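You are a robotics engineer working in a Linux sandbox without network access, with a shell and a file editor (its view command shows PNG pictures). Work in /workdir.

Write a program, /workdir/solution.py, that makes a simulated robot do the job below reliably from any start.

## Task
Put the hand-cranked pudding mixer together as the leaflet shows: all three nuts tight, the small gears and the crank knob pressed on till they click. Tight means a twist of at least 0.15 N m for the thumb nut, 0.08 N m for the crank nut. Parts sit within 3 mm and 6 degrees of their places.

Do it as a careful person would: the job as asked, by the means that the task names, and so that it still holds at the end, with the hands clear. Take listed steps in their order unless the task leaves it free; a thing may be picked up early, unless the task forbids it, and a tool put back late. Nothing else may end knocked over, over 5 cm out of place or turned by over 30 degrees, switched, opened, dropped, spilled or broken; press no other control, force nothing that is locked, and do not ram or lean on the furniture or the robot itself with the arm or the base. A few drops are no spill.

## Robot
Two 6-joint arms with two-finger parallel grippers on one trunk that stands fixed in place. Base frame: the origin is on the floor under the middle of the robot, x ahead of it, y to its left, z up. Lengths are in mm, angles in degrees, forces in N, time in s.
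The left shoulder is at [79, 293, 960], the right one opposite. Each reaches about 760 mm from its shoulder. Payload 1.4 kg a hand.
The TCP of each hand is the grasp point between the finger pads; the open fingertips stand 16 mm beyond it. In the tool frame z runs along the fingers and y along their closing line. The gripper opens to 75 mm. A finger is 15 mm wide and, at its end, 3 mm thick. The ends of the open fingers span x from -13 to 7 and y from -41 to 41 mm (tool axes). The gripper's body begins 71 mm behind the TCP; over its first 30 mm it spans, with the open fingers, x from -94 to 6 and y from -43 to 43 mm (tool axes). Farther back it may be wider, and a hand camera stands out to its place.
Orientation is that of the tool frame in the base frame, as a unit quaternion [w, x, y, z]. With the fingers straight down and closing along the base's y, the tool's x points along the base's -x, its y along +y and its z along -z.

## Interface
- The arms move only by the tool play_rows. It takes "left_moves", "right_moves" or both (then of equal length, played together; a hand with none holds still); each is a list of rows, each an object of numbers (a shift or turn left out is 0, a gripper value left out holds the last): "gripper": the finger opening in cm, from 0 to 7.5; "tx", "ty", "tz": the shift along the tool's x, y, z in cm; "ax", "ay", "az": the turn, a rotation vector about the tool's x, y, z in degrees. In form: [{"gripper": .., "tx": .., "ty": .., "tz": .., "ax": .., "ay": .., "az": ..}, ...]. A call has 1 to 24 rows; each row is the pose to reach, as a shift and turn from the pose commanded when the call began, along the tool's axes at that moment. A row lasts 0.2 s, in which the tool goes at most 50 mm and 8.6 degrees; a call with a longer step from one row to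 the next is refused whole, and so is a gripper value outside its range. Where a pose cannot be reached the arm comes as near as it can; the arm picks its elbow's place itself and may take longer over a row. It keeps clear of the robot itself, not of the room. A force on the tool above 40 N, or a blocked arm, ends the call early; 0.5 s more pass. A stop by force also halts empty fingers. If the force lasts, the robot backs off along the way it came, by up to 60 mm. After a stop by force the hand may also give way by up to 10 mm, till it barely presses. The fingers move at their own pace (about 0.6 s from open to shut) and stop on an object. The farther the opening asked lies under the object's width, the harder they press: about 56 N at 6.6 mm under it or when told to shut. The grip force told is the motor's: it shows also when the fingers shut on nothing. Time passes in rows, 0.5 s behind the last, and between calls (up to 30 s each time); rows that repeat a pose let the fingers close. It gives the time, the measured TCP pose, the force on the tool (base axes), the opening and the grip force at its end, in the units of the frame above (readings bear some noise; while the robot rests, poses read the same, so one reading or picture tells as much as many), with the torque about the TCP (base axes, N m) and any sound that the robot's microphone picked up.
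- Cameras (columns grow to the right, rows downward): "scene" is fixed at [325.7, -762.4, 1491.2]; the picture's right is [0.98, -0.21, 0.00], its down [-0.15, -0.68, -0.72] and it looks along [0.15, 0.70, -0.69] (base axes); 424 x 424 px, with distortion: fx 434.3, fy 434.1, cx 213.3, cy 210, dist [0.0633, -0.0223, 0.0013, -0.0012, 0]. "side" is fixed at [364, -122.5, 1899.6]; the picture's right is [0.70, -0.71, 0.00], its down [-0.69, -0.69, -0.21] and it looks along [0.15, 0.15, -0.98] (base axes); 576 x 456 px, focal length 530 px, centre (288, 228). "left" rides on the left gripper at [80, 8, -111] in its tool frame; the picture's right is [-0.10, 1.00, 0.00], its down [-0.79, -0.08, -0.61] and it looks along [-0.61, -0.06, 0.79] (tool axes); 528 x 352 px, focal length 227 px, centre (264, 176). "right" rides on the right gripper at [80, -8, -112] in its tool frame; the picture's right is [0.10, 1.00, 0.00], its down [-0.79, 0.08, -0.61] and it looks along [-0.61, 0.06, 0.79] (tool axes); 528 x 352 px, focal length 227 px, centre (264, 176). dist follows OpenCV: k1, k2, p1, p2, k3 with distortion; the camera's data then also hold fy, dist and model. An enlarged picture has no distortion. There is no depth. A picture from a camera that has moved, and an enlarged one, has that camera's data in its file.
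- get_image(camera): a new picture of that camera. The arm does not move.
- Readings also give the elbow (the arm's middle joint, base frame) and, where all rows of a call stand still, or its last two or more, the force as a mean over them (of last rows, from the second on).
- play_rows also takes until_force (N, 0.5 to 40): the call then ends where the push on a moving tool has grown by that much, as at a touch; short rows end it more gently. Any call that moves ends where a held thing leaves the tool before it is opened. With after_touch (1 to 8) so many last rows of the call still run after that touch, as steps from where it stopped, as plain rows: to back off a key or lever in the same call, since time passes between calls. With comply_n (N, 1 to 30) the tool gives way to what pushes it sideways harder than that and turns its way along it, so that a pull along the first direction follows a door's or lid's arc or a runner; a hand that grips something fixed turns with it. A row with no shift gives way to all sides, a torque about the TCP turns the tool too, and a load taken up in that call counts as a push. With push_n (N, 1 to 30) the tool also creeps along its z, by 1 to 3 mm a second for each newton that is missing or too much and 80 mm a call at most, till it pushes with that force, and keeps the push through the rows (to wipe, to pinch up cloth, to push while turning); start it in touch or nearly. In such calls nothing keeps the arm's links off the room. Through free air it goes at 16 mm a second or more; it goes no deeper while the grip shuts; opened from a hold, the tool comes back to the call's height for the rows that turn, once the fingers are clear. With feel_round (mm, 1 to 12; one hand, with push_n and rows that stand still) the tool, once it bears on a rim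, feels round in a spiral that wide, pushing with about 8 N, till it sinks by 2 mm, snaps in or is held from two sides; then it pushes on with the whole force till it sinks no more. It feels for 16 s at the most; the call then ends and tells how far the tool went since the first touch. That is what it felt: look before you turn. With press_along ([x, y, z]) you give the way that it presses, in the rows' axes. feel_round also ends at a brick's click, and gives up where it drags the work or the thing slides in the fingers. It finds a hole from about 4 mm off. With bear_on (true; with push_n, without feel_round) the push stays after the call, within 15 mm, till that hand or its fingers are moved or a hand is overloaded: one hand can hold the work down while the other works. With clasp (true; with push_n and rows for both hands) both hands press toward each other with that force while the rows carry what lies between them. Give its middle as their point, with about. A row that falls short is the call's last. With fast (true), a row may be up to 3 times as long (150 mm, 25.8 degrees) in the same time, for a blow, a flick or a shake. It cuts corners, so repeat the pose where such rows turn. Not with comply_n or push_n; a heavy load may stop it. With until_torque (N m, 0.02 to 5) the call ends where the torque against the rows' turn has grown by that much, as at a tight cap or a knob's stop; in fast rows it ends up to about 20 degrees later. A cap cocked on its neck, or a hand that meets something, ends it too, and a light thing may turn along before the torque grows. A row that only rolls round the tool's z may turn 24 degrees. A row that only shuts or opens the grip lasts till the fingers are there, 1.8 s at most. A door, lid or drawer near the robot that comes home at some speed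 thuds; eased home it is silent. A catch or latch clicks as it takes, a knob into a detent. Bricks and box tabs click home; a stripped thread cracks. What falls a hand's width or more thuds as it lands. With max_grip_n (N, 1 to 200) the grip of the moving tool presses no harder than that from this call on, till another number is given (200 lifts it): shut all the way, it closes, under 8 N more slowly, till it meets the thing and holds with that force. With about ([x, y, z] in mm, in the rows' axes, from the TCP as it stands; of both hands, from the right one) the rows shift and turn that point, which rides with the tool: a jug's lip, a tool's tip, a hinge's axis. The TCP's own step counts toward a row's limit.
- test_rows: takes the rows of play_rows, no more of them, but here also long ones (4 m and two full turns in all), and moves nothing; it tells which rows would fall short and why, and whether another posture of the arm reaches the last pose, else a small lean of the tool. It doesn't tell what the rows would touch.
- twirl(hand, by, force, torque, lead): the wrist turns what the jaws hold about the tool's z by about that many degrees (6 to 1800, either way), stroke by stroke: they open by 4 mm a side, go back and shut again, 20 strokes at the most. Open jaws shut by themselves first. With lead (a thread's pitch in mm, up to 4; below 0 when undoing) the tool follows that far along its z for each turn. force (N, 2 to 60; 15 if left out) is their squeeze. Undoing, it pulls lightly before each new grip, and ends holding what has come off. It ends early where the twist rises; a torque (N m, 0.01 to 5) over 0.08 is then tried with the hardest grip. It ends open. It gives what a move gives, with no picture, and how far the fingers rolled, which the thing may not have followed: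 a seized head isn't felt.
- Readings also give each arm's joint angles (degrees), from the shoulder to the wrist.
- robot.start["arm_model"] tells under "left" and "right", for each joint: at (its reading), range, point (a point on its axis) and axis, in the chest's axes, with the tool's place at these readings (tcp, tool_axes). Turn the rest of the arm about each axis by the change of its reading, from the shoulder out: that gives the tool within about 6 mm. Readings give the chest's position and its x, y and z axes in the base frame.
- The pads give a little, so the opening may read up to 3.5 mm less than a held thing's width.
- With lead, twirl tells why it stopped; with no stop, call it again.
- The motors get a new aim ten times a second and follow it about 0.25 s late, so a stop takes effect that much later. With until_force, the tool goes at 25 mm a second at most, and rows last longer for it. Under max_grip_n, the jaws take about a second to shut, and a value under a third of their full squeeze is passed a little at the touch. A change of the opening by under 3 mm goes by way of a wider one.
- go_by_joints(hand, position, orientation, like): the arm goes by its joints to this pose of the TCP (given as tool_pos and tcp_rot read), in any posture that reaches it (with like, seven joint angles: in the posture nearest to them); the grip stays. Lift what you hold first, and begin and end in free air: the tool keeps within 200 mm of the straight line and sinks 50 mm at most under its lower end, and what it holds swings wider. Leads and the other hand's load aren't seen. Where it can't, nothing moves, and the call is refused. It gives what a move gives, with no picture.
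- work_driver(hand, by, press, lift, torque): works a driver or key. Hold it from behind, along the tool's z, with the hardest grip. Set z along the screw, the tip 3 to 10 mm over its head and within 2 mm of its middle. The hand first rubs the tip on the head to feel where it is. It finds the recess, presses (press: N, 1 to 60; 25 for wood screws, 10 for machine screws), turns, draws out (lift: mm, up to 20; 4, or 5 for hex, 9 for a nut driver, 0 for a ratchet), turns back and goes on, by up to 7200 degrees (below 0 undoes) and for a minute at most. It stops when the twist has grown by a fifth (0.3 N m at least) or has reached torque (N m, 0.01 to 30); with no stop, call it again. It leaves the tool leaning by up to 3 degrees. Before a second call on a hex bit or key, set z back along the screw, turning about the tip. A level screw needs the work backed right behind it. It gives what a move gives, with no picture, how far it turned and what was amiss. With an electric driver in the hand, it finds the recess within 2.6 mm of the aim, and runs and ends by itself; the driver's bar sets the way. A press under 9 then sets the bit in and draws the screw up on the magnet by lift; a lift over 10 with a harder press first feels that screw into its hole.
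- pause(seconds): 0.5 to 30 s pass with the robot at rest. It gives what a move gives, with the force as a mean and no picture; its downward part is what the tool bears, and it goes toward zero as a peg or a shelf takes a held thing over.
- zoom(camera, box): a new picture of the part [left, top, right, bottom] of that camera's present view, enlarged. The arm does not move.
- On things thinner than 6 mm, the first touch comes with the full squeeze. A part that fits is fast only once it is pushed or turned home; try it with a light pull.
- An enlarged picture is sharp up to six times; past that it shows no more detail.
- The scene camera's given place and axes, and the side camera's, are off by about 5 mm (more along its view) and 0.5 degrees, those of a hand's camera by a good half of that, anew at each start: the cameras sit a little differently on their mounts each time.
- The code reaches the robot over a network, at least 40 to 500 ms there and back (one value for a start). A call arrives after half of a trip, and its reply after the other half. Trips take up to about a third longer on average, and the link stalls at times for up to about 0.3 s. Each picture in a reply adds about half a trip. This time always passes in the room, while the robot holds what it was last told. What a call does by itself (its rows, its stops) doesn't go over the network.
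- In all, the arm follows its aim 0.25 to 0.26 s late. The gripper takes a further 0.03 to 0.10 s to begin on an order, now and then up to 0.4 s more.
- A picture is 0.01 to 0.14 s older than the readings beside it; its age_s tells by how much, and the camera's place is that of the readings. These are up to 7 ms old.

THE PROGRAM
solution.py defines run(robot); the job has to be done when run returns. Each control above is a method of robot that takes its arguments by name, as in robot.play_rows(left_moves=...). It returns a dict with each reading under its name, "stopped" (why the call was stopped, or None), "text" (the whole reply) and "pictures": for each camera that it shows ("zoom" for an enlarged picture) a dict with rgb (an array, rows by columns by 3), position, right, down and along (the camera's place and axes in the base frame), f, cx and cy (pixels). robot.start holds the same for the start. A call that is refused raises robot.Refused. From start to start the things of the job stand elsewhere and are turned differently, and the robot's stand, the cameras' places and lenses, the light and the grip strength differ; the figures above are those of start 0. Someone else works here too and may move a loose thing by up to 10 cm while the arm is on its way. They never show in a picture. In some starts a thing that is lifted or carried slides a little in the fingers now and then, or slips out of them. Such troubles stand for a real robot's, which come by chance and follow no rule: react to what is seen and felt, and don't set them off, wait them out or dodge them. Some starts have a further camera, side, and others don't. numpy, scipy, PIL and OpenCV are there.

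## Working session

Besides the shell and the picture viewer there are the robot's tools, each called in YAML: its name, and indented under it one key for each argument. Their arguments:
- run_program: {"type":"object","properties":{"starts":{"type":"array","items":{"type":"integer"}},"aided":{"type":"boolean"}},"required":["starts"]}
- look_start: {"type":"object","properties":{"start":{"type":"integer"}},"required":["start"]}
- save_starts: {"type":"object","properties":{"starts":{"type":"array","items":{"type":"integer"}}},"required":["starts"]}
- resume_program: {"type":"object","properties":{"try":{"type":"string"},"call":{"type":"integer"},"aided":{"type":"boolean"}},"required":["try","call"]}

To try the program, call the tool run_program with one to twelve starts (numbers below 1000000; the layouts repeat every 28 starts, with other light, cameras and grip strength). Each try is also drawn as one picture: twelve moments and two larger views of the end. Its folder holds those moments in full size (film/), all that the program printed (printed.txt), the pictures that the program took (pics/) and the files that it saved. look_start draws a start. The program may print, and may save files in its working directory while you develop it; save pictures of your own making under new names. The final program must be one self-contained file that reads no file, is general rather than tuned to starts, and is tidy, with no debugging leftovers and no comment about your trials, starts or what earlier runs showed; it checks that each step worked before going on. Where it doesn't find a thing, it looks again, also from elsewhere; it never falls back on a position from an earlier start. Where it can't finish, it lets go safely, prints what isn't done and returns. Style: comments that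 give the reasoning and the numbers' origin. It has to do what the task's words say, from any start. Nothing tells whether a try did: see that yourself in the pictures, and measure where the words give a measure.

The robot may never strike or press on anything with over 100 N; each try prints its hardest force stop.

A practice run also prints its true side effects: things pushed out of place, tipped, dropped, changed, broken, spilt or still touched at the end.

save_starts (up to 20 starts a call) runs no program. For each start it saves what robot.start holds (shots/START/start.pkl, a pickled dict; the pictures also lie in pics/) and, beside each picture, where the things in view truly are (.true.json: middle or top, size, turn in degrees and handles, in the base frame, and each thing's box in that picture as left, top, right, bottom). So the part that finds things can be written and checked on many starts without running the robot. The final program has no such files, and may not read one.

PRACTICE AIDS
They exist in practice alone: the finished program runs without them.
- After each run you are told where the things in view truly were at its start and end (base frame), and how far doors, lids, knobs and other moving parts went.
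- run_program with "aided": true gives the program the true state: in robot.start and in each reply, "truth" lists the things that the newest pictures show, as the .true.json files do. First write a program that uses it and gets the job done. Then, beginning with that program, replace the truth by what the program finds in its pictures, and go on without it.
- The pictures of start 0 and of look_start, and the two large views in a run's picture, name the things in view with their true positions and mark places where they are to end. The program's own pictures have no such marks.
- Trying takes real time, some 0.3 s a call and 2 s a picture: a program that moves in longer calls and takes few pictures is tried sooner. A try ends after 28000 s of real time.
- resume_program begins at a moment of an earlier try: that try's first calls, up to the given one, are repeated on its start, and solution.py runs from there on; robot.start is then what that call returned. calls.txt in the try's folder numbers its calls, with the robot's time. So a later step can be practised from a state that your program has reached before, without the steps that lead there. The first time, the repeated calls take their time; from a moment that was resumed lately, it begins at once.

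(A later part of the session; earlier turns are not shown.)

```bash
cd /workdir; for s in 7 10 4; do echo == $s; awk '/FETCH crank arm/{f=1} f' runs/035_start$s/debug.txt | grep -E "  at |TRIAL|FETCH|TROUBLE|shut" | cut -c1-130 | sed 's/np.float64//g' | head -34; done
```

```text
== 7
FETCH crank arm [ 599. -318.  724.] right 20 2.4
shut [ 2.17 -0.61 -1.73 -0.13  0.1  -0.13] 24.5 53.4
TROUBLE the fingers did not get hold of the crank arm
FETCH crank arm [ 603. -317.  724.] right 38 3.6
shut [ 0.86 -0.31  0.98  0.03  0.07 -2.83] 24.3 52.9
TROUBLE the fingers did not get hold of the crank arm
FETCH crank arm [ 601. -318.  724.] right 20 2.3
shut [ 0.29 -0.34 -1.42  0.05 -0.02 -0.51] 28.1 52.9
  at [ 0.26 -0.65  9.13 -0.52 -0.67  0.14] F [1.8 1.  9.5] true [-3.3 -0.2  9. ] y0 t1
  at [ 1.41 -1.49  9.33 -0.23 -1.65 -0.33] F [ 1.1  0.4 10.1] true [-2.2 -1.1  9. ] y0 t2
TRIAL 0 False [(9.1), (9.3)] [0.2 0.4] [410.6  38.8]
  at [-0.6  -2.12 10.82 -0.72 -0.56  0.02] F [1.5 2.2 7. ] true [-1.6 -0.8 12. ] y0 t4
  at [ 1.65 -2.2  11.03 -1.07  4.28 -0.09] F [2.7 2.5 8.5] true [ 0.9 -1.2 11. ] y-1 t3
  at [ 3.46 -1.99  9.97  0.36 -2.37 -0.52] F [-2.9 -2.4  5.2] true [-0.1 -1.3  9. ] y-1 t3
  at [ 3.21 -2.82  9.59  0.87 -2.72 -0.91] F [3.  2.6 6.9] true [-1.  -2.3  9. ] y-1 t3
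TRIAL 1 False [(10.8), [1.6, -2.2, 11.0], [3.5, -2.0, 10.0], (9.6)] [ 0.2 -0.7] [411.2  38.8]
  at [-0.4  -2.34 10.58 -0.85 -0.16  0.06] F [2.8 2.8 9. ] true [ 0.1 -1.9 13. ] y-1 t9
  at [ 1.7  -1.77 10.84 -0.81  8.84 -0.2 ] F [3.  3.7 7.3] true [ 2.5 -0.9 12. ] y-1 t7
  at [ 3.56 -1.38  9.86  0.39 -2.06 -0.54] F [-2.7 -2.4  4.5] true [ 0.5 -1.1  9. ] y-1 t2
  at [ 3.57 -2.83  9.64  1.06 -2.21 -1.02] F [1.8 1.7 8.5] true [-0.4 -2.1  9. ] y-1 t2
TRIAL 2 False [(10.6), [1.7, -1.8, 10.8], [3.6, -1.4, 9.9], (9.6)] [0.5 0.2] [411.5  38.3]
  at [-1.09 -0.6   9.38 -0.04 -0.57 -0.08] F [-2.3 -2.1  8.6] true [-3.8 -0.1  9. ] y0 t1
  at [ 1.66 -1.58  9.34  0.56 -1.38 -0.45] F [2.9 1.9 9.4] true [-1.7 -1.   9. ] y0 t1
TRIAL 0 False [(9.4), (9.3)] [-0.3  0.3] [411.4  38.6]
  at [-2.04 -0.69 10.93 -0.73  0.46 -0.02] F [ 2.1  2.  10.7] true [-1.8 -0.  11. ] y-1 t5
  at [ 0.96 -0.64 10.65 -0.35  4.8  -0.13] F [2.  3.8 7.2] true [ 0.7  0.  11. ] y-1 t4
  at [ 3.   -0.45  9.73  0.5  -2.25 -0.6 ] F [-2.1 -2.   7.4] true [-0.3 -0.1  9. ] y-1 t2
  at [ 3.61 -2.26  9.59  0.64 -2.57 -1.25] F [2.5 1.7 8.8] true [-0.1 -2.1  9. ] y-1 t3
TRIAL 1 False [(10.9), [1.0, -0.6, 10.6], [3.0, -0.4, 9.7], (9.6)] [0.2 0.1] [411.   38.7]
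  at [-2.56 -1.54 10.85 -0.29  0.7  -0.03] F [-3.7 -3.7  5. ] true [-1.5 -0.8 13. ] y0 t9
  at [-0.01 -1.39 10.84 -0.86  9.23 -0.23] F [2.6 5.7 9.3] true [ 1.  -1.1 12. ] y-1 t8
  at [ 2.18 -1.06  9.65  0.88 -1.79 -0.74] F [-3.3 -2.2  5.4] true [-1.  -1.3  9. ] y-1 t2
  at [ 2.63 -1.91  9.44  1.07 -2.04 -1.08] F [1.6 1.2 9. ] true [-0.9 -2.3  9. ] y-1 t2
TRIAL 2 False [(10.8), [-0.0, -1.4, 10.8], [2.2, -1.1, 9.6], (9.4)] [0.  0.3] [411.2  38.7]
== 10
FETCH crank arm [ 496. -251.  724.] right 20 2.7
shut [ 0.38  1.   -1.11  0.14  0.01  0.17] 27.2 55.9
  at [ 0.41  1.2   9.29 -0.22 -0.4   0.04] F [ 0.8  0.8 11.6] true [2.4 1.8 9. ] y1 t0
  at [ 2.24 -0.14  9.29  0.33 -0.67 -1.07] F [ 2.4  2.1 10.9] true [ 4.1  1.  10. ] y-1 t0
TRIAL 0 False [(9.3), (9.3)] [0.2 0.4] [390.9  87. ]
  at [-0.09  0.44  9.15  0.09 -0.22 -0.03] F [ 0.9 -0.8  5.8] true [ 0.2  1.5 12. ] y0 t6
  at [-0.36 -0.15  9.28  0.52 -5.52 -0.23] F [-3.7 -6.5  2.8] true [ 0.3  0.3 11. ] y0 t5
  at [ 1.   -1.06  9.49  0.67 -0.47 -0.5 ] F [2.8 2.3 4.4] true [ 3.8 -0.5 10. ] y0 t1
  at [ 2.47 -1.86  9.48  0.6  -0.6  -0.89] F [2.9 3.9 4. ] true [ 4.2 -1.1 10. ] y-1 t1
TRIAL 1 False [(9.1), [-0.4, -0.2, 9.3], [1.0, -1.1, 9.5], (9.5)] [ 0.2 -0.7] [391.3  87.8]
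  at [ 1.48  0.09  9.2  -0.05 -0.74 -0.32] F [1.3 1.  7.2] true [ 0.9  1.  13. ] y0 t10
  at [ 1.02 -0.34  4.66  0.29 -9.74 -0.44] F [-1.1 -1.5  0.4] true [0.6 0.7 8. ] y0 t10
  at [-0.79 -0.01  5.63  0.17  0.45 -0.49] F [ 1.8  2.2 -0.6] true [1.5 1.1 5. ] y0 t1
TRIAL 2 True [(9.2), [1.0, -0.3, 4.7], [-0.8, -0.0, 5.6]] [0.5 0.2] [392.9  87.3]
  at [-0.69  0.71  9.69 -0.07 -0.21 -0.07] F [-1.8 -3.2  9. ] true [ 1.9  1.9 10. ] y0 t0
  at [-1.06 -0.21  0.97  0.82  0.06 -0.54] F [ 3.7  3.7 -0.2] true [ 1.3  0.7 -0. ] y0 t1
TRIAL 0 True [(9.7), (1.0)] [-0.3  0.3] [391.6  88.7]
  at [ 0.79 -0.28  9.64 -0.19 -0.79 -2.45] F [ 0.3 -0.5  8.2] true [ 1.9 -0.  12. ] y-2 t7
  at [ 0.36 -0.54  4.17  0.23 -5.53 -2.65] F [-3.6 -4.1 -0.7] true [1.6 0.1 6. ] y-3 t6
  at [-0.11 -0.43  2.72  0.32  0.04 -2.64] F [2.5 3.5 0.3] true [2.5 0.4 2. ] y-3 t0
TRIAL 1 True [(9.6), [0.4, -0.5, 4.2], [-0.1, -0.4, 2.7]] [0.2 0.1] [392.6  88.3]
  at [ 1.89  0.37  9.72  0.21 -0.51  0.27] F [1.  0.2 6.9] true [ 2.6  0.3 14. ] y0 t11
  at [ 0.39 -0.36  4.48  0.58 -9.55  0.24] F [-3.2 -4.1  0.4] true [ 1.4 -0.3  8. ] y0 t10
  at [ 0.17 -0.7   3.72  0.41  0.77  0.04] F [ 2.3  3.  -0.3] true [ 3.6 -0.5  3. ] y0 t1
TRIAL 2 True [(9.7), [0.4, -0.4, 4.5], [0.2, -0.7, 3.7]] [0.  0.3] [392.1  88.9]
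  at [ 1.36  0.51 10.32  0.25 -1.39  0.17] F [ 1.2  1.5 11.4] true [ 4.6  1.1 10. ] y0 t1
  at [ 3.34 -0.7  10.38  1.18 -1.89 -0.22] F [ 1.4  0.6 10.3] true [ 6.2 -0.  11. ] y-1 t2
TRIAL 0 False [(10.3), (10.4)] [-0.4 -0.1] [391.5  87.8]
  at [ 0.42  0.79  9.75 -0.04 -0.02 -0.25] F [0.9 0.4 8.5] true [ 2.5  1.6 12. ] y-1 t7
  at [ 0.49  0.14  3.82  0.49 -5.38 -0.36] F [-2.2 -5.1 -0.9] true [2.6 0.4 5. ] y-1 t6
  at [-0.2   0.05  2.    0.47  0.31 -0.12] F [ 3.3  2.7 -0.8] true [3.5 0.8 1. ] y-1 t0
TRIAL 1 True [(9.7), [0.5, 0.1, 3.8], [-0.2, 0.0, 2.0]] [-0.2  0.3] [392.4  88.7]
  at [ 1.31  0.44  9.62  0.34 -0.54 -0.08] F [-1.1 -1.   5.1] true [ 1.7  0.8 13. ] y-1 t11
  at [ 0.35 -0.2   5.09  0.62 -9.56 -0.2 ] F [-3.5 -4.5  0.4] true [1.4 0.5 9. ] y-1 t10
== 4
FETCH crank arm [ 386. -483.  724.] right 0 1.3
shut [ 0.25 -0.27 -0.38 -0.2   0.13  0.34] 24.4 58.1
TROUBLE the fingers did not get hold of the crank arm
FETCH crank arm [ 386. -482.  724.] right 10 2.2
shut [ 0.98 -0.03 -1.34  0.08  0.07  0.26] 27.1 58.0
  at [ 4.93 -1.43  9.02  0.46 -0.71 -1.34] F [ 0.3 -0.6 19.9] true [ 1.4 -2.2  9. ] y-2 t0
  at [ 2.29 -1.14 11.4   0.55  6.25 -3.61] F [-0.4 -0.4 18.8] true [ 1.9 -1.2 11. ] y-5 t5
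TRIAL 0 False [(9.0), (11.4)] [0.2 0.4] [ 407.  -172.7]
  at [ 1.55 -1.2  10.58 -0.17 -0.71 -0.85] F [ 0.1  0.4 15.9] true [ 0.3 -1.1 11. ] y-2 t4
  at [ 3.46 -1.   10.93  0.17  4.67 -0.87] F [ 0.9 -1.5 17. ] true [ 2.8 -1.1 10. ] y-2 t3
  at [ 3.36 -1.09 11.02 -1.3   1.22 -1.05] F [-1.7  0.4 13.5] true [ 1.4 -1.5 10. ] y-3 t0
  at [ 6.29  1.39  8.67 -0.69  3.75 -7.68] F [-1.6  0.1 17.9] true [ 2.5  0.9 11. ] y-8 t4
TRIAL 1 False [(10.6), [3.5, -1.0, 10.9], [3.4, -1.1, 11.0], (8.7)] [ 0.2 -0.7] [ 407.2 -172.8]
  at [ 0.98  0.02  9.    0.26 -0.49 -0.18] F [-1.5  0.4 11.1] true [-0.7 -0.6 13. ] y0 t9
  at [ 3.82  0.85  8.61  0.4   8.26 -0.12] F [ 1.8 -2.  11.7] true [ 1.   0.2 12. ] y0 t8
  at [ 3.91  1.05  9.68  0.23 -1.95  0.29] F [-2.7 -0.8 11.7] true [-0.4  0.1  9. ] y0 t2
  at [ 4.66  2.81  9.52  0.6  -1.65 -0.46] F [ 0.1 -0.2 14.4] true [-1.1  0.8  9. ] y0 t2
TRIAL 2 False [(9.0), [3.8, 0.9, 8.6], [3.9, 1.0, 9.7], (9.5)] [0.5 0.2] [ 407.4 -172.4]
  at [ 0.42 -0.53  9.29 -0.07 -0.45  0.29] F [-1.6  0.5 14.3] true [-4.5 -2.3  9. ] y0 t1
  at [ 2.08  0.47 -0.44  0.29  0.08 -0.66] F [3.4 1.4 0. ] true [-2.4 -1.5  0. ] y0 t1
TRIAL 0 True [(9.3), (-0.4)] [-0.3  0.3] [ 408.6 -172.3]
  at [ 0.32 -0.1   9.    0.2  -0.09  0.39] F [-1.4 -0.6 11.2] true [-2.5 -2.7 11. ] y0 t6
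  at [ 3.18  0.58  8.87  0.36  4.55 -0.1 ] F [ 0.  -0.3 12.4] true [ 0.7 -1.9 11. ] y0 t5
  at [ 3.36  0.92  9.43  0.24 -1.57  0.39] F [-3.2 -0.9  9.3] true [-0.7 -2.   9. ] y0 t2
  at [ 3.84  2.12  9.55  0.6  -0.86 -0.1 ] F [ 0.   0.3 13.7] true [-0.8 -0.6  9. ] y0 t1
TRIAL 1 False [(9.0), [3.2, 0.6, 8.9], [3.4, 0.9, 9.4], (9.6)] [0.2 0.1] [ 407.8 -172.4]
  at [-1.36 -0.59 10.58  0.11 -0.07  0.03] F [-0.4  0.  15. ] true [-2.3 -2.8 15. ] y0 t10
  at [ 0.76  0.5   4.94 -0.01  9.21 -0.14] F [ 0.6 -0.8  1.2] true [-1.3 -1.4  9. ] y0 t9
  at [ 1.07  0.72  1.67  0.2  -0.51  0.2 ] F [ 0.5 -0.1 -1.3] true [-3.4 -2.2  2. ] y0 t1
TRIAL 2 True [(10.6), [0.8, 0.5, 4.9], [1.1, 0.7, 1.7]] [0.  0.3] [ 409.3 -173.3]
  at [ 0.36 -0.27  9.33  0.44 -0.37 -0.04] F [-2.1  1.3 16.6] true [-3.7 -2.6  9. ] y0 t1
  at [ 1.71  0.73 -0.16  0.15 -0.3  -0.72] F [ 3.3  0.8 -0.3] true [-2.3 -2.5  0. ] y0 t0
TRIAL 0 True [(9.3), (-0.2)] [-0.4 -0.1] [ 408.5 -172.2]
  at [-0.61 -0.01  4.99 -0.06  0.1  -0.08] F [-0.2 -0.2  1.7] true [-3.5 -2.9  8. ] y0 t6
```

```bash
cd /workdir; cat src/25_hand.py; sed -n 1,75p src/65_plan.py; cat dev/pics.py
```

```text
def finger_shape(opening, edges=True):
    """Both fingers and the gripper's body in the tool frame, as measured in the hand cameras."""
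    shape = Shape()
    # (z, thickness) of a finger's outer edge on the camera's side; (z, x) of its far edge.
    outer = ((14.5, 2.97), (8, 4.11), (0, 5.49), (-8, 6.86), (-13, 7.93), (-30, 14.92), (-47, 21.91))
    far = ((14, -3.7), (8, -10.8), (2, -17.7), (-4, -22.7), (-10, -27.7), (-18, -34.2), (-26, -40.5),
           (-34, -47.6))
    for side in (-1, 1):
        def at(x, out, z):
            return [x, side * (opening / 2 + out), z]

        if edges:
            front = [at(5.8 + 0.0106 * (16 - z), thick, z) for z, thick in outer]
            back = [at(x, 0.045 * (16 - z) - 0.39, z) for z, x in far]
            for chain in (front, back) if opening > 35 else (front,):
                for a, b in zip(chain, chain[1:]):
                    shape.line(a, b)
            shape.line(at(5.3, 0.6, 16), at(5.3, 1.8, 16), 6)
        else:
            cuts = [[at(x, out, z) for x, out in ((6.3, -0.3), (6.3, thick), (end, inner), (end, inner + 3))]
                    for z, thick, end, inner in ((16.3, 2.8, -3, -0.3), (0, 5.6, -20, 0), (-12, 7.7, -30, 0.5),
                                                 (-50, 23.5, -62, 2), (-70, 24, -90, 2))]
            for a, b in zip(cuts, cuts[1:]):
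                shape.solid(np.array(a + b))
    if not edges:
        shape.prism(box(-94, 2, -45, 45), -180, -66, top=0, foot=0, side=0)
    return shape


def lattice(low, high, pitch):
    """Points on the faces of a box."""
    axes = [np.linspace(a, b, max(2, math.ceil((b - a) / pitch) + 1)) for a, b in zip(low, high)]
    points = np.stack(np.meshgrid(*axes), -1).reshape(-1, 3)
    return points[((points == low) | (points == high)).any(1)]


@functools.lru_cache(None)
def hand_points(opening, side):
    """Points all over a hand (tool frame), to be kept clear of things."""
    parts = []
    for z in np.r_[16:-30:-3.5, -30:-75:-8]:
        far = np.interp(-z, [-16, -2, 18, 34, 55, 70], [-3, -18, -34, -48, -75, -92])
        thick = np.interp(-z, [-16, 13, 47, 70], [2.8, 8, 22, 24])
        for x in np.linspace(far, 6.3, math.ceil((6.3 - far) / (4 if z > -30 else 9)) + 1):
            parts += [[[x, way * (opening / 2 + out), z] for out in (0, thick / 2, thick) for way in (-1, 1)]]
    parts += [lattice([-94, -48, -101], [6, 48, -71], 10), lattice([-100, -32, -200], [-12, 32, -101], 14),
              lattice([-12, -5, -128], [80, 5, -117], 8) + [0, 4 * side, 0],      # the camera's stalk
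              lattice([-12, -12, -24], [12, 12, 0], 6) @ rot([0, -37.6, 0]).T + [80, 8 * side, -112]]
    return np.concatenate(parts)


# ======================================================================================
# Planning: which hand takes a part how, so that it can also put it where it belongs
# ======================================================================================

class Grip:
    """A way to hold a part. hold: its pose in the tool's frame; gape: the opening next to it."""

    def __init__(self, kind, handle, turn, tilt, spare=14.0):
        point, self.width, _ = kind.handles[handle]
        self.kind, self.handle, self.tilt, self.gape = kind, handle, tilt, min(self.width + spare, 75.0)
        self.cost = abs(tilt) / 12 + 2.5 * (handle > 0) + 2 * (spare < 14)
        # A fingertip is a wedge whose end spans x = -4 to 6 at z = 15 to 16. The handle's upright
        # line leaves by that end, and one of these corners is the lowest point.
        R = facing(turn, tilt)
        tip = np.array([1 + 2.5 * math.sin(math.radians(tilt)), 0, 15])
        drop = -((np.array([[5.8, 0, 16], [-3, 0, 16]]) - tip) @ R[2]).min()
        self.hold = inv(pose(point + drop * UP - R @ tip, R))
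        # How high over its grip the hand waits: clear of a low part, and round a tall one's tip.
        self.rise = min(kind.height - point[2] + 14, 30.0)

    def holds(self, opening):
        """Whether the fingers have shut on the handle; their pads give by up to 3.5 mm."""
        return self.width - 4.5 < opening < self.width + 2


@functools.lru_cache(None)
def grips_of(kind, makeshift):
    """The grips in which the hand is clear of the part itself. Beyond 56 degrees of tilt the
    camera hangs lower than any part."""
    tilts = (0, 10, 20, 30, 38, 45, 50, 53, 56)
    if makeshift:
        grips = [Grip(kind, handle, turn + more, tilt, 7.0) for handle, (_, _, turns) in enumerate(kind.handles)
                 for turn in turns for more in ((0, 7.5) if turns is ANY else (0,)) for tilt in (-24, -12) + tilts]
    else:
        grips = [Grip(kind, 0, turn, tilt) for turn in kind.handles[0][2] for tilt in tilts]
    thing = Thing(kind, upright([500, 0, TABLE]))
    relief = Relief([thing], 0)
    return [grip for grip in grips
            if relief.room(apply(thing.T @ inv(grip.hold), hand_points(round(grip.width + 16), 1)), 0) > 1]


def hover_over(arm, T, rise):
    """Where the hand waits and looks before it goes to pose T round a part: `rise` mm higher,
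    and drawn back along the fingers if it must be."""
    for back in (0.0, 0.5, 1.0):
        way = (1 - back) * UP - back * T[:3, 2]
        hover = shifted(T, rise * way / way[2])
        if arm.joints_for(shifted(hover, 6 * UP)) is not None:
            return hover
    return None


def strain(arm, T, opening, relief):
    """How awkward a pose of the hand is: 0 if not at all, None if it is out of the question."""
    q = arm.joints_for(T, spare=2.5)
    if q is None or not -80 < q[0] * arm.side < 85:
        return None
    hand = hand_points(round(opening), arm.side)
    points, tips = apply(T, hand), hand[:, 2] > -25
    if relief.room(points[tips], 0) < 1 or relief.room(points[~tips], 6) < 3 or in_own_way(arm, points):
        return None
    cramped = sum(relief.room(points[tips], beside) < 1 or relief.room(points[~tips], 2 * beside + 4) < 7
                  for beside in (2, 4, 8))
    return 1.2 * cramped + max(0, 12 - arm.linkage.spare(q)) / 4 + abs(q[5]) / 200


def is_trapped(arm, T, grip, relief):
    """Whether the hand at pose T can't rise straight up far enough to be clear of the things round it."""
    points = apply(T, np.r_[hand_points(round(grip.width), arm.side), apply(grip.hold, grip.kind.rim)])
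    return arm.joints_for(shifted(T, max(MARGIN - relief.room(points, 30), 0) * UP)) is None


def hidden_share(arm, T, grip, relief):
    """The share of the part that other things hide from the camera of a hand at pose T."""
    rim, handle = grip.kind.rim, np.array(grip.kind.handles[grip.handle][0])
exec(open('/workdir/dev/orb.py').read())
KK={k.name:k for k in PARTS+(BOWL,TRAY,TUBE)}
def load(path):
    d=json.load(open(path+'.json')); d['rgb']=np.array(Image.open(path+'.png').convert('RGB')); return View(d)
exec(open('/workdir/dev/tap.py').read().split('def debug')[0]); exec(open('/workdir/dev/truth.py').read()); exec(open('/workdir/dev/state.py').read())
def world(path,start=0,cls=Fitter):
    st=pickle.load(open(path,'rb')); r=type('R',(),{})(); r.start=pickle.load(open(f'/workdir/shots/{start}/start.pkl','rb')); r.start.update(st['start']); r.seen=[]
    return load_state(cls(r),st)
def view_of(a,path,opening):
    v=load(path); a.read=v.told@inv(a.told_mount); a.opening=opening; v.T=a.T@a.mount; v.cover=a.cover(); return v
def debug(*a): print(*a)
def pics_upto(d,calls):
    fs=[f[:-5] for f in sorted(glob.glob(d+'/pics/*.json'),key=lambda f:int(f.split('/')[-1].split('_')[0])) if '.true' not in f and '/000_' not in f]
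    ns=[int(l.split()[0]) for l in open(d+'/calls.txt') if l.split() and l.split()[-1] in('get_image','zoom')]
    ns=ns[len(ns)-len(fs):]
    return [f for f,k in zip(fs,ns) if k<=calls]
def at_state(run,tag,n=2,back=0):
    d=f'/workdir/runs/{run}'; L=world(f'{d}/state_{tag}.pkl'); fs=pics_upto(d,pickle.load(open(f'{d}/state_{tag}.pkl','rb'))['calls'])
    a=L.busy; fs=fs[len(fs)-n-back:len(fs)-back]
    return L,a,[view_of(a,f,a.opening) for f in fs]
def overlay(L,a,v,up=1,gain=1,extra=()):
    items=[(L.mixer(),L.bowl.T)]+([(a.held.shape,v.T@inv(a.mount)@a.hold)] if a.held else [])+list(extra)
    v=copy.copy(v); v.cover=v.cover[:1]
    return draw(v,items,up,gain=gain)
```

```bash
cd /workdir; awk '/FETCH crank arm/{f=1} f' runs/035_start4/debug.txt | grep -vE "^mixer|^align" | cut -c1-200 | sed 's/np.float64//g' | (head -24; echo ...; tail -48 | head -36)
```

```text
FETCH crank arm [ 386. -483.  724.] right 0 1.3
   >> 243 play_rows stops so far: 1, the hardest at 40 N
   >> 244 play_rows stops so far: 1, the hardest at 40 N
look crank arm 0.66 [ 0.06  0.57 -0.7  -0.4   0.3  -0.19]
   >> 246 play_rows stops so far: 1, the hardest at 40 N
   >> 247 play_rows stops so far: 1, the hardest at 40 N
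down [-0.34 -0.62  0.08 -0.08  0.02 -0.02]
look crank arm 0.62 [-0.39 -0.18  0.36  0.26  0.14 -0.13]
   >> 249 play_rows stops so far: 1, the hardest at 40 N
shut [ 0.25 -0.27 -0.38 -0.2   0.13  0.34] 24.4 58.1
TROUBLE the fingers did not get hold of the crank arm
== STATE trouble2 call 249 t 461
   truth: mixer bowl [411.0, -170.0, 776.0] y-47.0 t0; crank arm [372.0, -493.0, 736.0] y-142.0 t0
   >> 250 pause stops so far: 1, the hardest at 40 N
   >> 251 play_rows stops so far: 1, the hardest at 40 N
   >> 252 play_rows stops so far: 1, the hardest at 40 N
   >> 253 play_rows stops so far: 1, the hardest at 40 N
   >> 255 play_rows stops so far: 1, the hardest at 40 N
   >> 258 play_rows stops so far: 1, the hardest at 40 N
   >> 261 play_rows stops so far: 1, the hardest at 40 N
  seen crank arm 0.8 [ 386. -482.  724.] -141 
  seen holder tube 0.73 [ 532. -541.  724.] 0 
   >> 264 play_rows stops so far: 1, the hardest at 40 N
bearer 0.64 [ 0.05  0.26 -0.14  0.26  0.45  0.13]
...
   >> 393 play_rows stops so far: 1, the hardest at 40 N
   >> 394 play_rows stops so far: 1, the hardest at 40 N
held 0.75 [-0.07  0.01  0.05 -0.01 -0.18  0.1 ] 24.8
  at [-0.61 -0.01  4.99 -0.06  0.1  -0.08] F [-0.2 -0.2  1.7] true [-3.5 -2.9  8. ] y0 t6
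   >> 397 play_rows stops so far: 1, the hardest at 40 N
held 0.73 [-0.05 -0.    0.05  0.11 -0.03 -0.01] 24.8
  at [ 1.1   0.31  2.72  0.1   5.23 -0.04] F [ 2.8 -0.1 -1.5] true [-1.7 -2.2  5. ] y0 t5
   >> 400 play_rows stops so far: 1, the hardest at 40 N
held 0.71 [-0.19  0.02  0.33  0.09 -0.06  0.09] 24.8
  at [ 1.37  0.32  1.66  0.13 -0.86  0.16] F [ 2.4  1.  -0.7] true [-3.1 -2.2  1. ] y0 t1
TRIAL 1 True [(5.0), [1.1, 0.3, 2.7], [1.4, 0.3, 1.7]] [-0.2  0.3] [ 408.8 -172.5]
   >> 403 play_rows stops so far: 1, the hardest at 40 N
   >> 404 play_rows stops so far: 1, the hardest at 40 N
   >> 405 play_rows stops so far: 1, the hardest at 40 N
TROUBLE the crank arm has slipped in the fingers
== STATE trouble3 call 407 t 917
   truth: mixer bowl [412.0, -169.0, 776.0] y-47.0 t0; crank arm [394.0, -157.0, 873.0] y135.0 t10
   >> 408 pause stops so far: 1, the hardest at 40 N
   >> 409 play_rows stops so far: 1, the hardest at 40 N
TROUBLE the crank arm has slipped in the fingers
== STATE trouble4 call 409 t 921
   truth: mixer bowl [412.0, -169.0, 776.0] y-47.0 t0; crank arm [394.0, -157.0, 885.0] y135.0 t10
   >> 410 pause stops so far: 1, the hardest at 40 N
   >> 411 play_rows stops so far: 1, the hardest at 40 N
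TROUBLE the crank arm has slipped in the fingers
== STATE trouble5 call 411 t 925
   truth: mixer bowl [412.0, -169.0, 776.0] y-47.0 t0; crank arm [395.0, -157.0, 900.0] y135.0 t10
   >> 412 pause stops so far: 1, the hardest at 40 N
   >> 413 play_rows stops so far: 1, the hardest at 40 N
TROUBLE the crank arm has slipped in the fingers
== STATE trouble6 call 413 t 929
   truth: mixer bowl [412.0, -169.0, 776.0] y-47.0 t0; crank arm [394.0, -157.0, 915.0] y135.0 t10
   >> 414 pause stops so far: 1, the hardest at 40 N
   >> 415 play_rows stops so far: 1, the hardest at 40 N
TROUBLE the crank arm has slipped in the fingers
== STATE trouble7 call 415 t 933
```

```bash
cd /workdir; grep -vE "^mixer|^align|stops so far: 1" runs/035_start4/debug.txt | cut -c1-220 | awk '/bearer/{f=1} f' | head -30; grep -n "40 N" runs/035_start4/debug.txt | head -3 | cut -c1-250;  grep -B14 -m1 "TROUBLE" runs/035_start4/debug.txt | cut -c1-250; cat dev/tap.py; cat dev/mont.py
```

```text
bearer 0.59 [-0.27 -0.05  0.52 -0.17  1.1   0.78]
FETCH crank arm [ 386. -483.  724.] right 0 1.3
look crank arm 0.66 [ 0.06  0.57 -0.7  -0.4   0.3  -0.19]
down [-0.34 -0.62  0.08 -0.08  0.02 -0.02]
look crank arm 0.62 [-0.39 -0.18  0.36  0.26  0.14 -0.13]
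shut [ 0.25 -0.27 -0.38 -0.2   0.13  0.34] 24.4 58.1
TROUBLE the fingers did not get hold of the crank arm
== STATE trouble2 call 249 t 461
   truth: mixer bowl [411.0, -170.0, 776.0] y-47.0 t0; crank arm [372.0, -493.0, 736.0] y-142.0 t0
  seen crank arm 0.8 [ 386. -482.  724.] -141 
  seen holder tube 0.73 [ 532. -541.  724.] 0 
bearer 0.64 [ 0.05  0.26 -0.14  0.26  0.45  0.13]
FETCH crank arm [ 386. -482.  724.] right 10 2.2
look crank arm 0.63 [ 0.39 -0.63  1.13 -1.    0.58 -0.35]
down [0.65 0.11 1.42 0.1  0.08 0.18]
look crank arm 0.69 [ 0.2   0.62 -0.62  0.5  -0.23  0.02]
down [ 0.08 -0.59 -0.04  0.1   0.07  0.16]
shut [ 0.98 -0.03 -1.34  0.08  0.07  0.26] 27.1 58.0
held 0.5 [ 0.61 -0.09 -1.09 -1.05  0.87  0.4 ] 27.1
held 0.62 [ 0.15  0.32 -0.17 -1.6   0.25  0.37] 27.1
held 0.62 [-0.1  -0.21  0.17  1.78 -0.07  0.13] 27.1
held 0.62 [-2.11  0.15  3.11 -0.06 -0.1   1.68] 26.7
  at [ 4.93 -1.43  9.02  0.46 -0.71 -1.34] F [ 0.3 -0.6 19.9] true [ 1.4 -2.2  9. ] y-2 t0
held 0.67 [ 2.56  0.09 -3.54 -1.25  6.73  1.89] 26.4
  at [ 2.29 -1.14 11.4   0.55  6.25 -3.61] F [-0.4 -0.4 18.8] true [ 1.9 -1.2 11. ] y-5 t5
TRIAL 0 False [np.float64(9.0), np.float64(11.4)] [0.2 0.4] [ 407.  -172.7]
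held 0.65 [-0.33  0.05  0.47  0.25 -0.17  0.94] 26.4
held 0.68 [-0.5   0.02  0.7   0.6  -0.2   0.7 ] 26.1
  at [ 1.55 -1.2  10.58 -0.17 -0.71 -0.85] F [ 0.1  0.4 15.9] true [ 0.3 -1.1 11. ] y-2 t4
held 0.67 [ 0.31  0.   -0.47 -0.26  0.46  0.26] 26.1
67:   >> 134 play_rows stops so far: 1, the hardest at 40 N | stopped in row 16 (right hand): the force on the tool passed its limit at 40 N (the readings are from after the stop); the commanded pose is now the measured one
72:   >> 137 play_rows stops so far: 1, the hardest at 40 N
73:   >> 138 play_rows stops so far: 1, the hardest at 40 N
[-9.73 -0.3  -0.4   0.11 -0.69  0.    0.2   0.24 -0.39 -1.4  -1.69  0.8   0.    0.04  0.01  0.33  0.68  0.   -0.16  0.04 -0.  ] [0.7 0.5 0.7 0.6 1.1 0.5 0.3 0.4 0.7 0.3 0.5 0.6] [ 451.8 -187.4  720. ]
WORKPLACE 3.3 [ 452. -187.  720.] [ 407. -172.  720.] -48 []
mixer 0.71 [ 0.94 -1.55  0.41 -0.06 -0.09 -0.16] 720.4 True
rim 2.6 [-0.35 -0.67 -0.3  -0.07  0.15 -0.25]
slid 2.6 [-3.5 -3.1 -0.4] [ 2.14  0.6  -0.12 -0.17 -0.21  0.82]
mixer 0.68 [ 0.24 -1.1  -0.53  0.01 -0.19 -0.04] 719.8 True
BOWL [ 2.37 -0.5  -0.64  0.01 -0.19  0.78]
FETCH bridge [374.  80. 724.] right 0 0.4
look bridge 0.86 [ 2.51  0.89  0.04  0.14 -0.78 -0.54]
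down [-0.64  0.89  0.27 -0.08  0.08  0.01]
look bridge 0.85 [-0.37 -0.32 -0.16  0.02  0.06  0.06]
shut [-0.27  1.2   0.01  0.03  0.07  0.05] 6.9 58.1
held 0.86 [-0.23 -0.06 -0.07 -0.11 -0.16 -0.25] 6.9
   >> 79 play_rows stopped in row 9 (right hand): the held thing left the tool; the commanded pose is now the measured one
TROUBLE the right arm was stopped on its way: stopped in row 9 (right hand): the held thing left the tool; the commanded pose is now the measured one

import pickle, time
np.set_printoptions(suppress=True, linewidth=200, precision=2)
def debug(*a):
    with open('debug.txt','a') as f: print(*a,file=f)
class Tap:
    """records calls"""
    def __init__(s, robot):
        s._r = robot; s.start = s.start0 = robot.start; s.Refused = robot.Refused; s.log = [('start', {}, None)]; s.truth = robot.start.get('truth'); s.before=0
        s.seen=list(s.truth or []); s.pics=0; s.every={}
    def __getattr__(s, name):
        f = getattr(s._r, name)
        def g(**kw):
            try: r = f(**kw)
            except s.Refused as e:
                debug('REFUSED',name,e); raise
            s.log.append((name, kw, None))
            extra=[l for l in r['text'].split('\n') if not any(k in l for k in('time:','_tool_pos','_tcp_rot','_contact_force','_moment','_grip_','_joint angles','_elbow','chest','joints allow','mean force','.png','age_s','the torque grew'))]
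            if extra and name not in('get_image','zoom'): debug('   >>',len(s.log)-1+s.before,name,' | '.join(extra)[:400])
            if r.get('truth'):
                s.truth = r['truth']; names={t['name'] for t in s.truth}
                s.seen=list(s.truth)+[t for t in s.seen if t['name'] not in names]
                for t in s.truth: s.every[t['name'],tuple(t['centre'][:2])]=t
            s.last=r
            return r
        return g
import sys
from PIL import Image, ImageDraw
def mont(files,out,cols=3,size=None):
    ims=[Image.open(f).convert('RGB') if isinstance(f,str) else Image.fromarray(f) for f in files]
    if size: ims=[i.resize((int(i.size[0]*size),int(i.size[1]*size)),Image.LANCZOS) for i in ims]
    w=max(i.size[0] for i in ims); h=max(i.size[1] for i in ims)
    W=Image.new('RGB',(w*min(cols,len(ims)),h*((len(ims)+cols-1)//cols)))
    for k,(i,f) in enumerate(zip(ims,files)):
        if isinstance(f,str): ImageDraw.Draw(i).text((2,2),f.split('/')[-1][:-4],fill='yellow')
        W.paste(i,((k%cols)*w,(k//cols)*h))
    W.save(out)
if __name__=='__main__':
    mont(sys.argv[3:],'/tmp/a.png',int(sys.argv[1]),float(sys.argv[2]))
```

```bash
cd /workdir; sed -n 12,100p runs/035_start4/debug.txt | grep -vE "play_rows stops so far: 1, the hardest at 40 N$" | cut -c1-230; sed -n 130,137p runs/035_start4/calls.txt
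```

```text
cal left [-31.  54.  55.  54.  49.  63.] 0.69 [ 448.8 -186.6  718.7]
cal left [-71.  57.  48.  57. 133. -63.] 0.69 [ 450.5 -188.8  720.6]
cal left [-31.  17. 108.  20.  61.  34.] 0.71 [ 452.2 -187.5  720.7]
cal left [-51.   6. 124.   6.  91.  -1.] 0.71 [ 452.3 -187.1  719.5]
cal left [-64.  32.  95.  16. 117. -30.] 0.72 [ 451.6 -187.5  719.6]
mount 0.85 [-3.56  1.6   5.98  0.32 -0.11  0.71]
[-9.73 -0.3  -0.4   0.11 -0.69  0.    0.2   0.24 -0.39 -1.4  -1.69  0.8   0.    0.04  0.01  0.33  0.68  0.   -0.16  0.04 -0.  ] [0.7 0.5 0.7 0.6 1.1 0.5 0.3 0.4 0.7 0.3 0.5 0.6] [ 451.8 -187.4  720. ]
WORKPLACE 3.3 [ 452. -187.  720.] [ 407. -172.  720.] -48 []
mixer 0.71 [ 0.94 -1.55  0.41 -0.06 -0.09 -0.16] 720.4 True
rim 2.6 [-0.35 -0.67 -0.3  -0.07  0.15 -0.25]
slid 2.6 [-3.5 -3.1 -0.4] [ 2.14  0.6  -0.12 -0.17 -0.21  0.82]
mixer 0.68 [ 0.24 -1.1  -0.53  0.01 -0.19 -0.04] 719.8 True
BOWL [ 2.37 -0.5  -0.64  0.01 -0.19  0.78]
FETCH bridge [374.  80. 724.] right 0 0.4
look bridge 0.86 [ 2.51  0.89  0.04  0.14 -0.78 -0.54]
down [-0.64  0.89  0.27 -0.08  0.08  0.01]
look bridge 0.85 [-0.37 -0.32 -0.16  0.02  0.06  0.06]
shut [-0.27  1.2   0.01  0.03  0.07  0.05] 6.9 58.1
held 0.86 [-0.23 -0.06 -0.07 -0.11 -0.16 -0.25] 6.9
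   >> 79 play_rows stopped in row 9 (right hand): the held thing left the tool; the commanded pose is now the measured one
TROUBLE the right arm was stopped on its way: stopped in row 9 (right hand): the held thing left the tool; the commanded pose is now the measured one
== STATE trouble1 call 79 t 134
   truth: mixer bowl [412.0, -170.0, 776.0] y-47.0 t0; gear bridge [377.0, 75.0, 751.0] y83.0 t0
mixer 0.66 [ 0.51  0.9   0.18  0.05 -0.07  0.12] 719.9 True
  seen bridge 0.77 [373.  73. 724.] 82 
  seen bridge 0.41 [330. 177. 724.] 83 SPARE
  seen bridge 0.38 [321. 108. 732.] 83 SPARE
FETCH bridge [373.  73. 724.] right 0 0.5
look bridge 0.81 [ 3.45 -0.22  1.28  0.34  0.39 -0.03]
down [-0.02  0.64  1.56 -0.05  0.15  0.03]
look bridge 0.77 [-0.43  0.4  -1.65  0.3   0.39 -0.09]
down [ 1.08 -0.56  0.62 -0.05  0.16  0.12]
shut [ 0.19 -1.48 -1.98 -0.02 -0.01  0.12] 6.9 58.2
held 0.78 [ 0.29 -0.25 -0.83 -2.53 -1.41 -0.51] 6.9
held 0.65 [-0.38  0.19  6.12 -0.34  0.    2.63] 6.9
mixer 0.69 [-1.47 -2.22 -0.87 -0.11  0.14 -0.13] 719.1 True
align [ 0.98  1.69 -5.96  0.04 -0.47 -2.69] [-2.01 -0.37  0.15  0.18  0.2  -0.31]
held 0.72 [-0.03 -0.02 -0.05 -0.17 -0.11  0.01] 6.9
mixer 0.78 [-0.18  0.2   0.58  0.04  0.17 -0.  ] 719.7 False
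align [ 0.15 -1.5  -0.92 -0.23 -0.27 -0.09] [-1.68 -0.31 -0.1   0.    0.19 -0.37]
held 0.72 [-0.01  0.01  0.04  0.11  0.06  0.01] 6.9
mixer 0.77 [-0.09  0.29 -0.12 -0.06 -0.02  0.  ] 719.5 False
align [ 0.47 -1.55 -0.18 -0.28 -0.13 -0.12] [-1.38 -0.57 -0.3  -0.07  0.11 -0.44]
held 0.73 [-1.12 -0.3  -0.13  0.59 -1.72  0.55] 6.9
mixer 0.8 [ 0.47 -0.24 -0.51  0.1  -0.02 -0.  ] 719.0 False
  at [ 0.83 -1.31 18.16  0.31 -2.22 -0.47] F [-0.6  0.4  3.6] true [-0.7  0.7 18. ] y0 t4
held 0.76 [-4.77 -0.36 -0.01  0.55 -6.3   0.84] 6.9
mixer 0.79 [ 0.4  -0.42 -0.65  0.07  0.25 -0.  ] 718.4 False
  at [-0.18 -0.06 11.87  2.91 -5.58 -0.69] F [-3.8  0.8  8.5] true [-2.9  0.5 12. ] y-1 t5
held 0.76 [-1.25  0.35 -0.44 -0.61 -2.61  0.44] 6.9
mixer 0.81 [ 0.57  1.62  0.32 -0.3  -0.6   0.  ] 718.7 False
  at [-1.32 -2.89 12.03  4.   -5.43 -1.38] F [ 4.9 -0.3  9.6] true [-4.9 -3.1 12. ] y-2 t5
held 0.77 [-4.66 -0.29 -1.49  1.74 -5.66  1.93] 6.9
mixer 0.82 [-0.33  0.19 -1.29  0.09 -0.    0.  ] 717.4 False
  at [-0.37 -2.99 12.27  0.57 -5.05 -1.53] F [-1.6 -0.6 13.3] true [-3.5 -3.  12. ] y-2 t5
   >> 134 play_rows stops so far: 1, the hardest at 40 N | stopped in row 16 (right hand): the force on the tool passed its limit at 40 N (the readings are from after the stop); the commanded pose is now the measured one
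held 0.78 [ 0.41  0.34  0.16 -1.22  0.54  1.63] 6.9
mixer 0.82 [-2.25  0.73  2.27  0.16  0.48 -0.  ] 719.7 False
  at [-0.38 -7.01 11.71  1.07 -5.62 -3.68] F [5.1 0.6 4.7] true [-3.4 -5.9 11. ] y-4 t6
STUCK 0 [0. 0.] [ 0.83 -1.31]
held 0.79 [ 0.26 -0.03  0.14  0.75  0.25 -0.17] 6.9
mixer 0.82 [ 0.99 -1.4   0.19 -0.1  -0.18 -0.  ] 719.9 False
align [-2.31  0.94 -0.6  -0.53  0.67  0.07] [ 1.12 -0.86  2.36 -0.49 -0.52 -0.26]
held 0.77 [-0.22 -0.08 -0.15  0.07 -0.39 -0.4 ] 6.9
mixer 0.82 [-0.76  0.81 -1.31 -0.16 -0.06 -0.  ] 718.6 False
  at [-0.76 -2.49 22.16  0.29  0.49  0.31] F [ 5.4  0.9 12.4] true [-1.4 -1.7 22. ] y0 t1
STUCK 1 [0.   0.25] [-0.76 -2.24]
held 0.77 [-0.09 -0.07 -0.08 -0.27 -0.18 -0.19] 6.9
mixer 0.81 [ 0.79 -1.23  1.6   0.1   0.    0.  ] 720.2 False
align [-1.92  2.35 -0.84  0.54 -0.23  0.15] [ 0.65 -0.36  2.55 -0.31 -0.32 -0.12]
held 0.8 [-0.02  0.02  0.11 -0.07 -0.03 -0.04] 6.9
mixer 0.82 [-0.15  1.09  0.29  0.02 -0.16 -0.  ] 720.5 False
  at [-0.06 -0.93 12.99  0.14  0.23 -0.11] F [ 4.6  1.6 -1.3] true [-0.7  0.4 13. ] y0 t1
held 0.8 [ 0.03  0.01 -0.03 -0.03 -0.01  0.  ] 6.9
mixer 0.83 [-0.87  0.3  -0.48  0.32  0.48 -0.02] 720.0 False
  at [-0.73 -0.31  1.18  0.51 -0.47 -0.15] F [ 1.7 -0.2  0.8] true [-1.4  0.6  1. ] y0 t1
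130 243.7 s zoom
131 245.5 s play_rows
132 245.8 s get_image
133 246.3 s zoom
134 250.7 s play_rows
135 251.0 s get_image
136 251.4 s zoom
137 253.5 s play_rows
```

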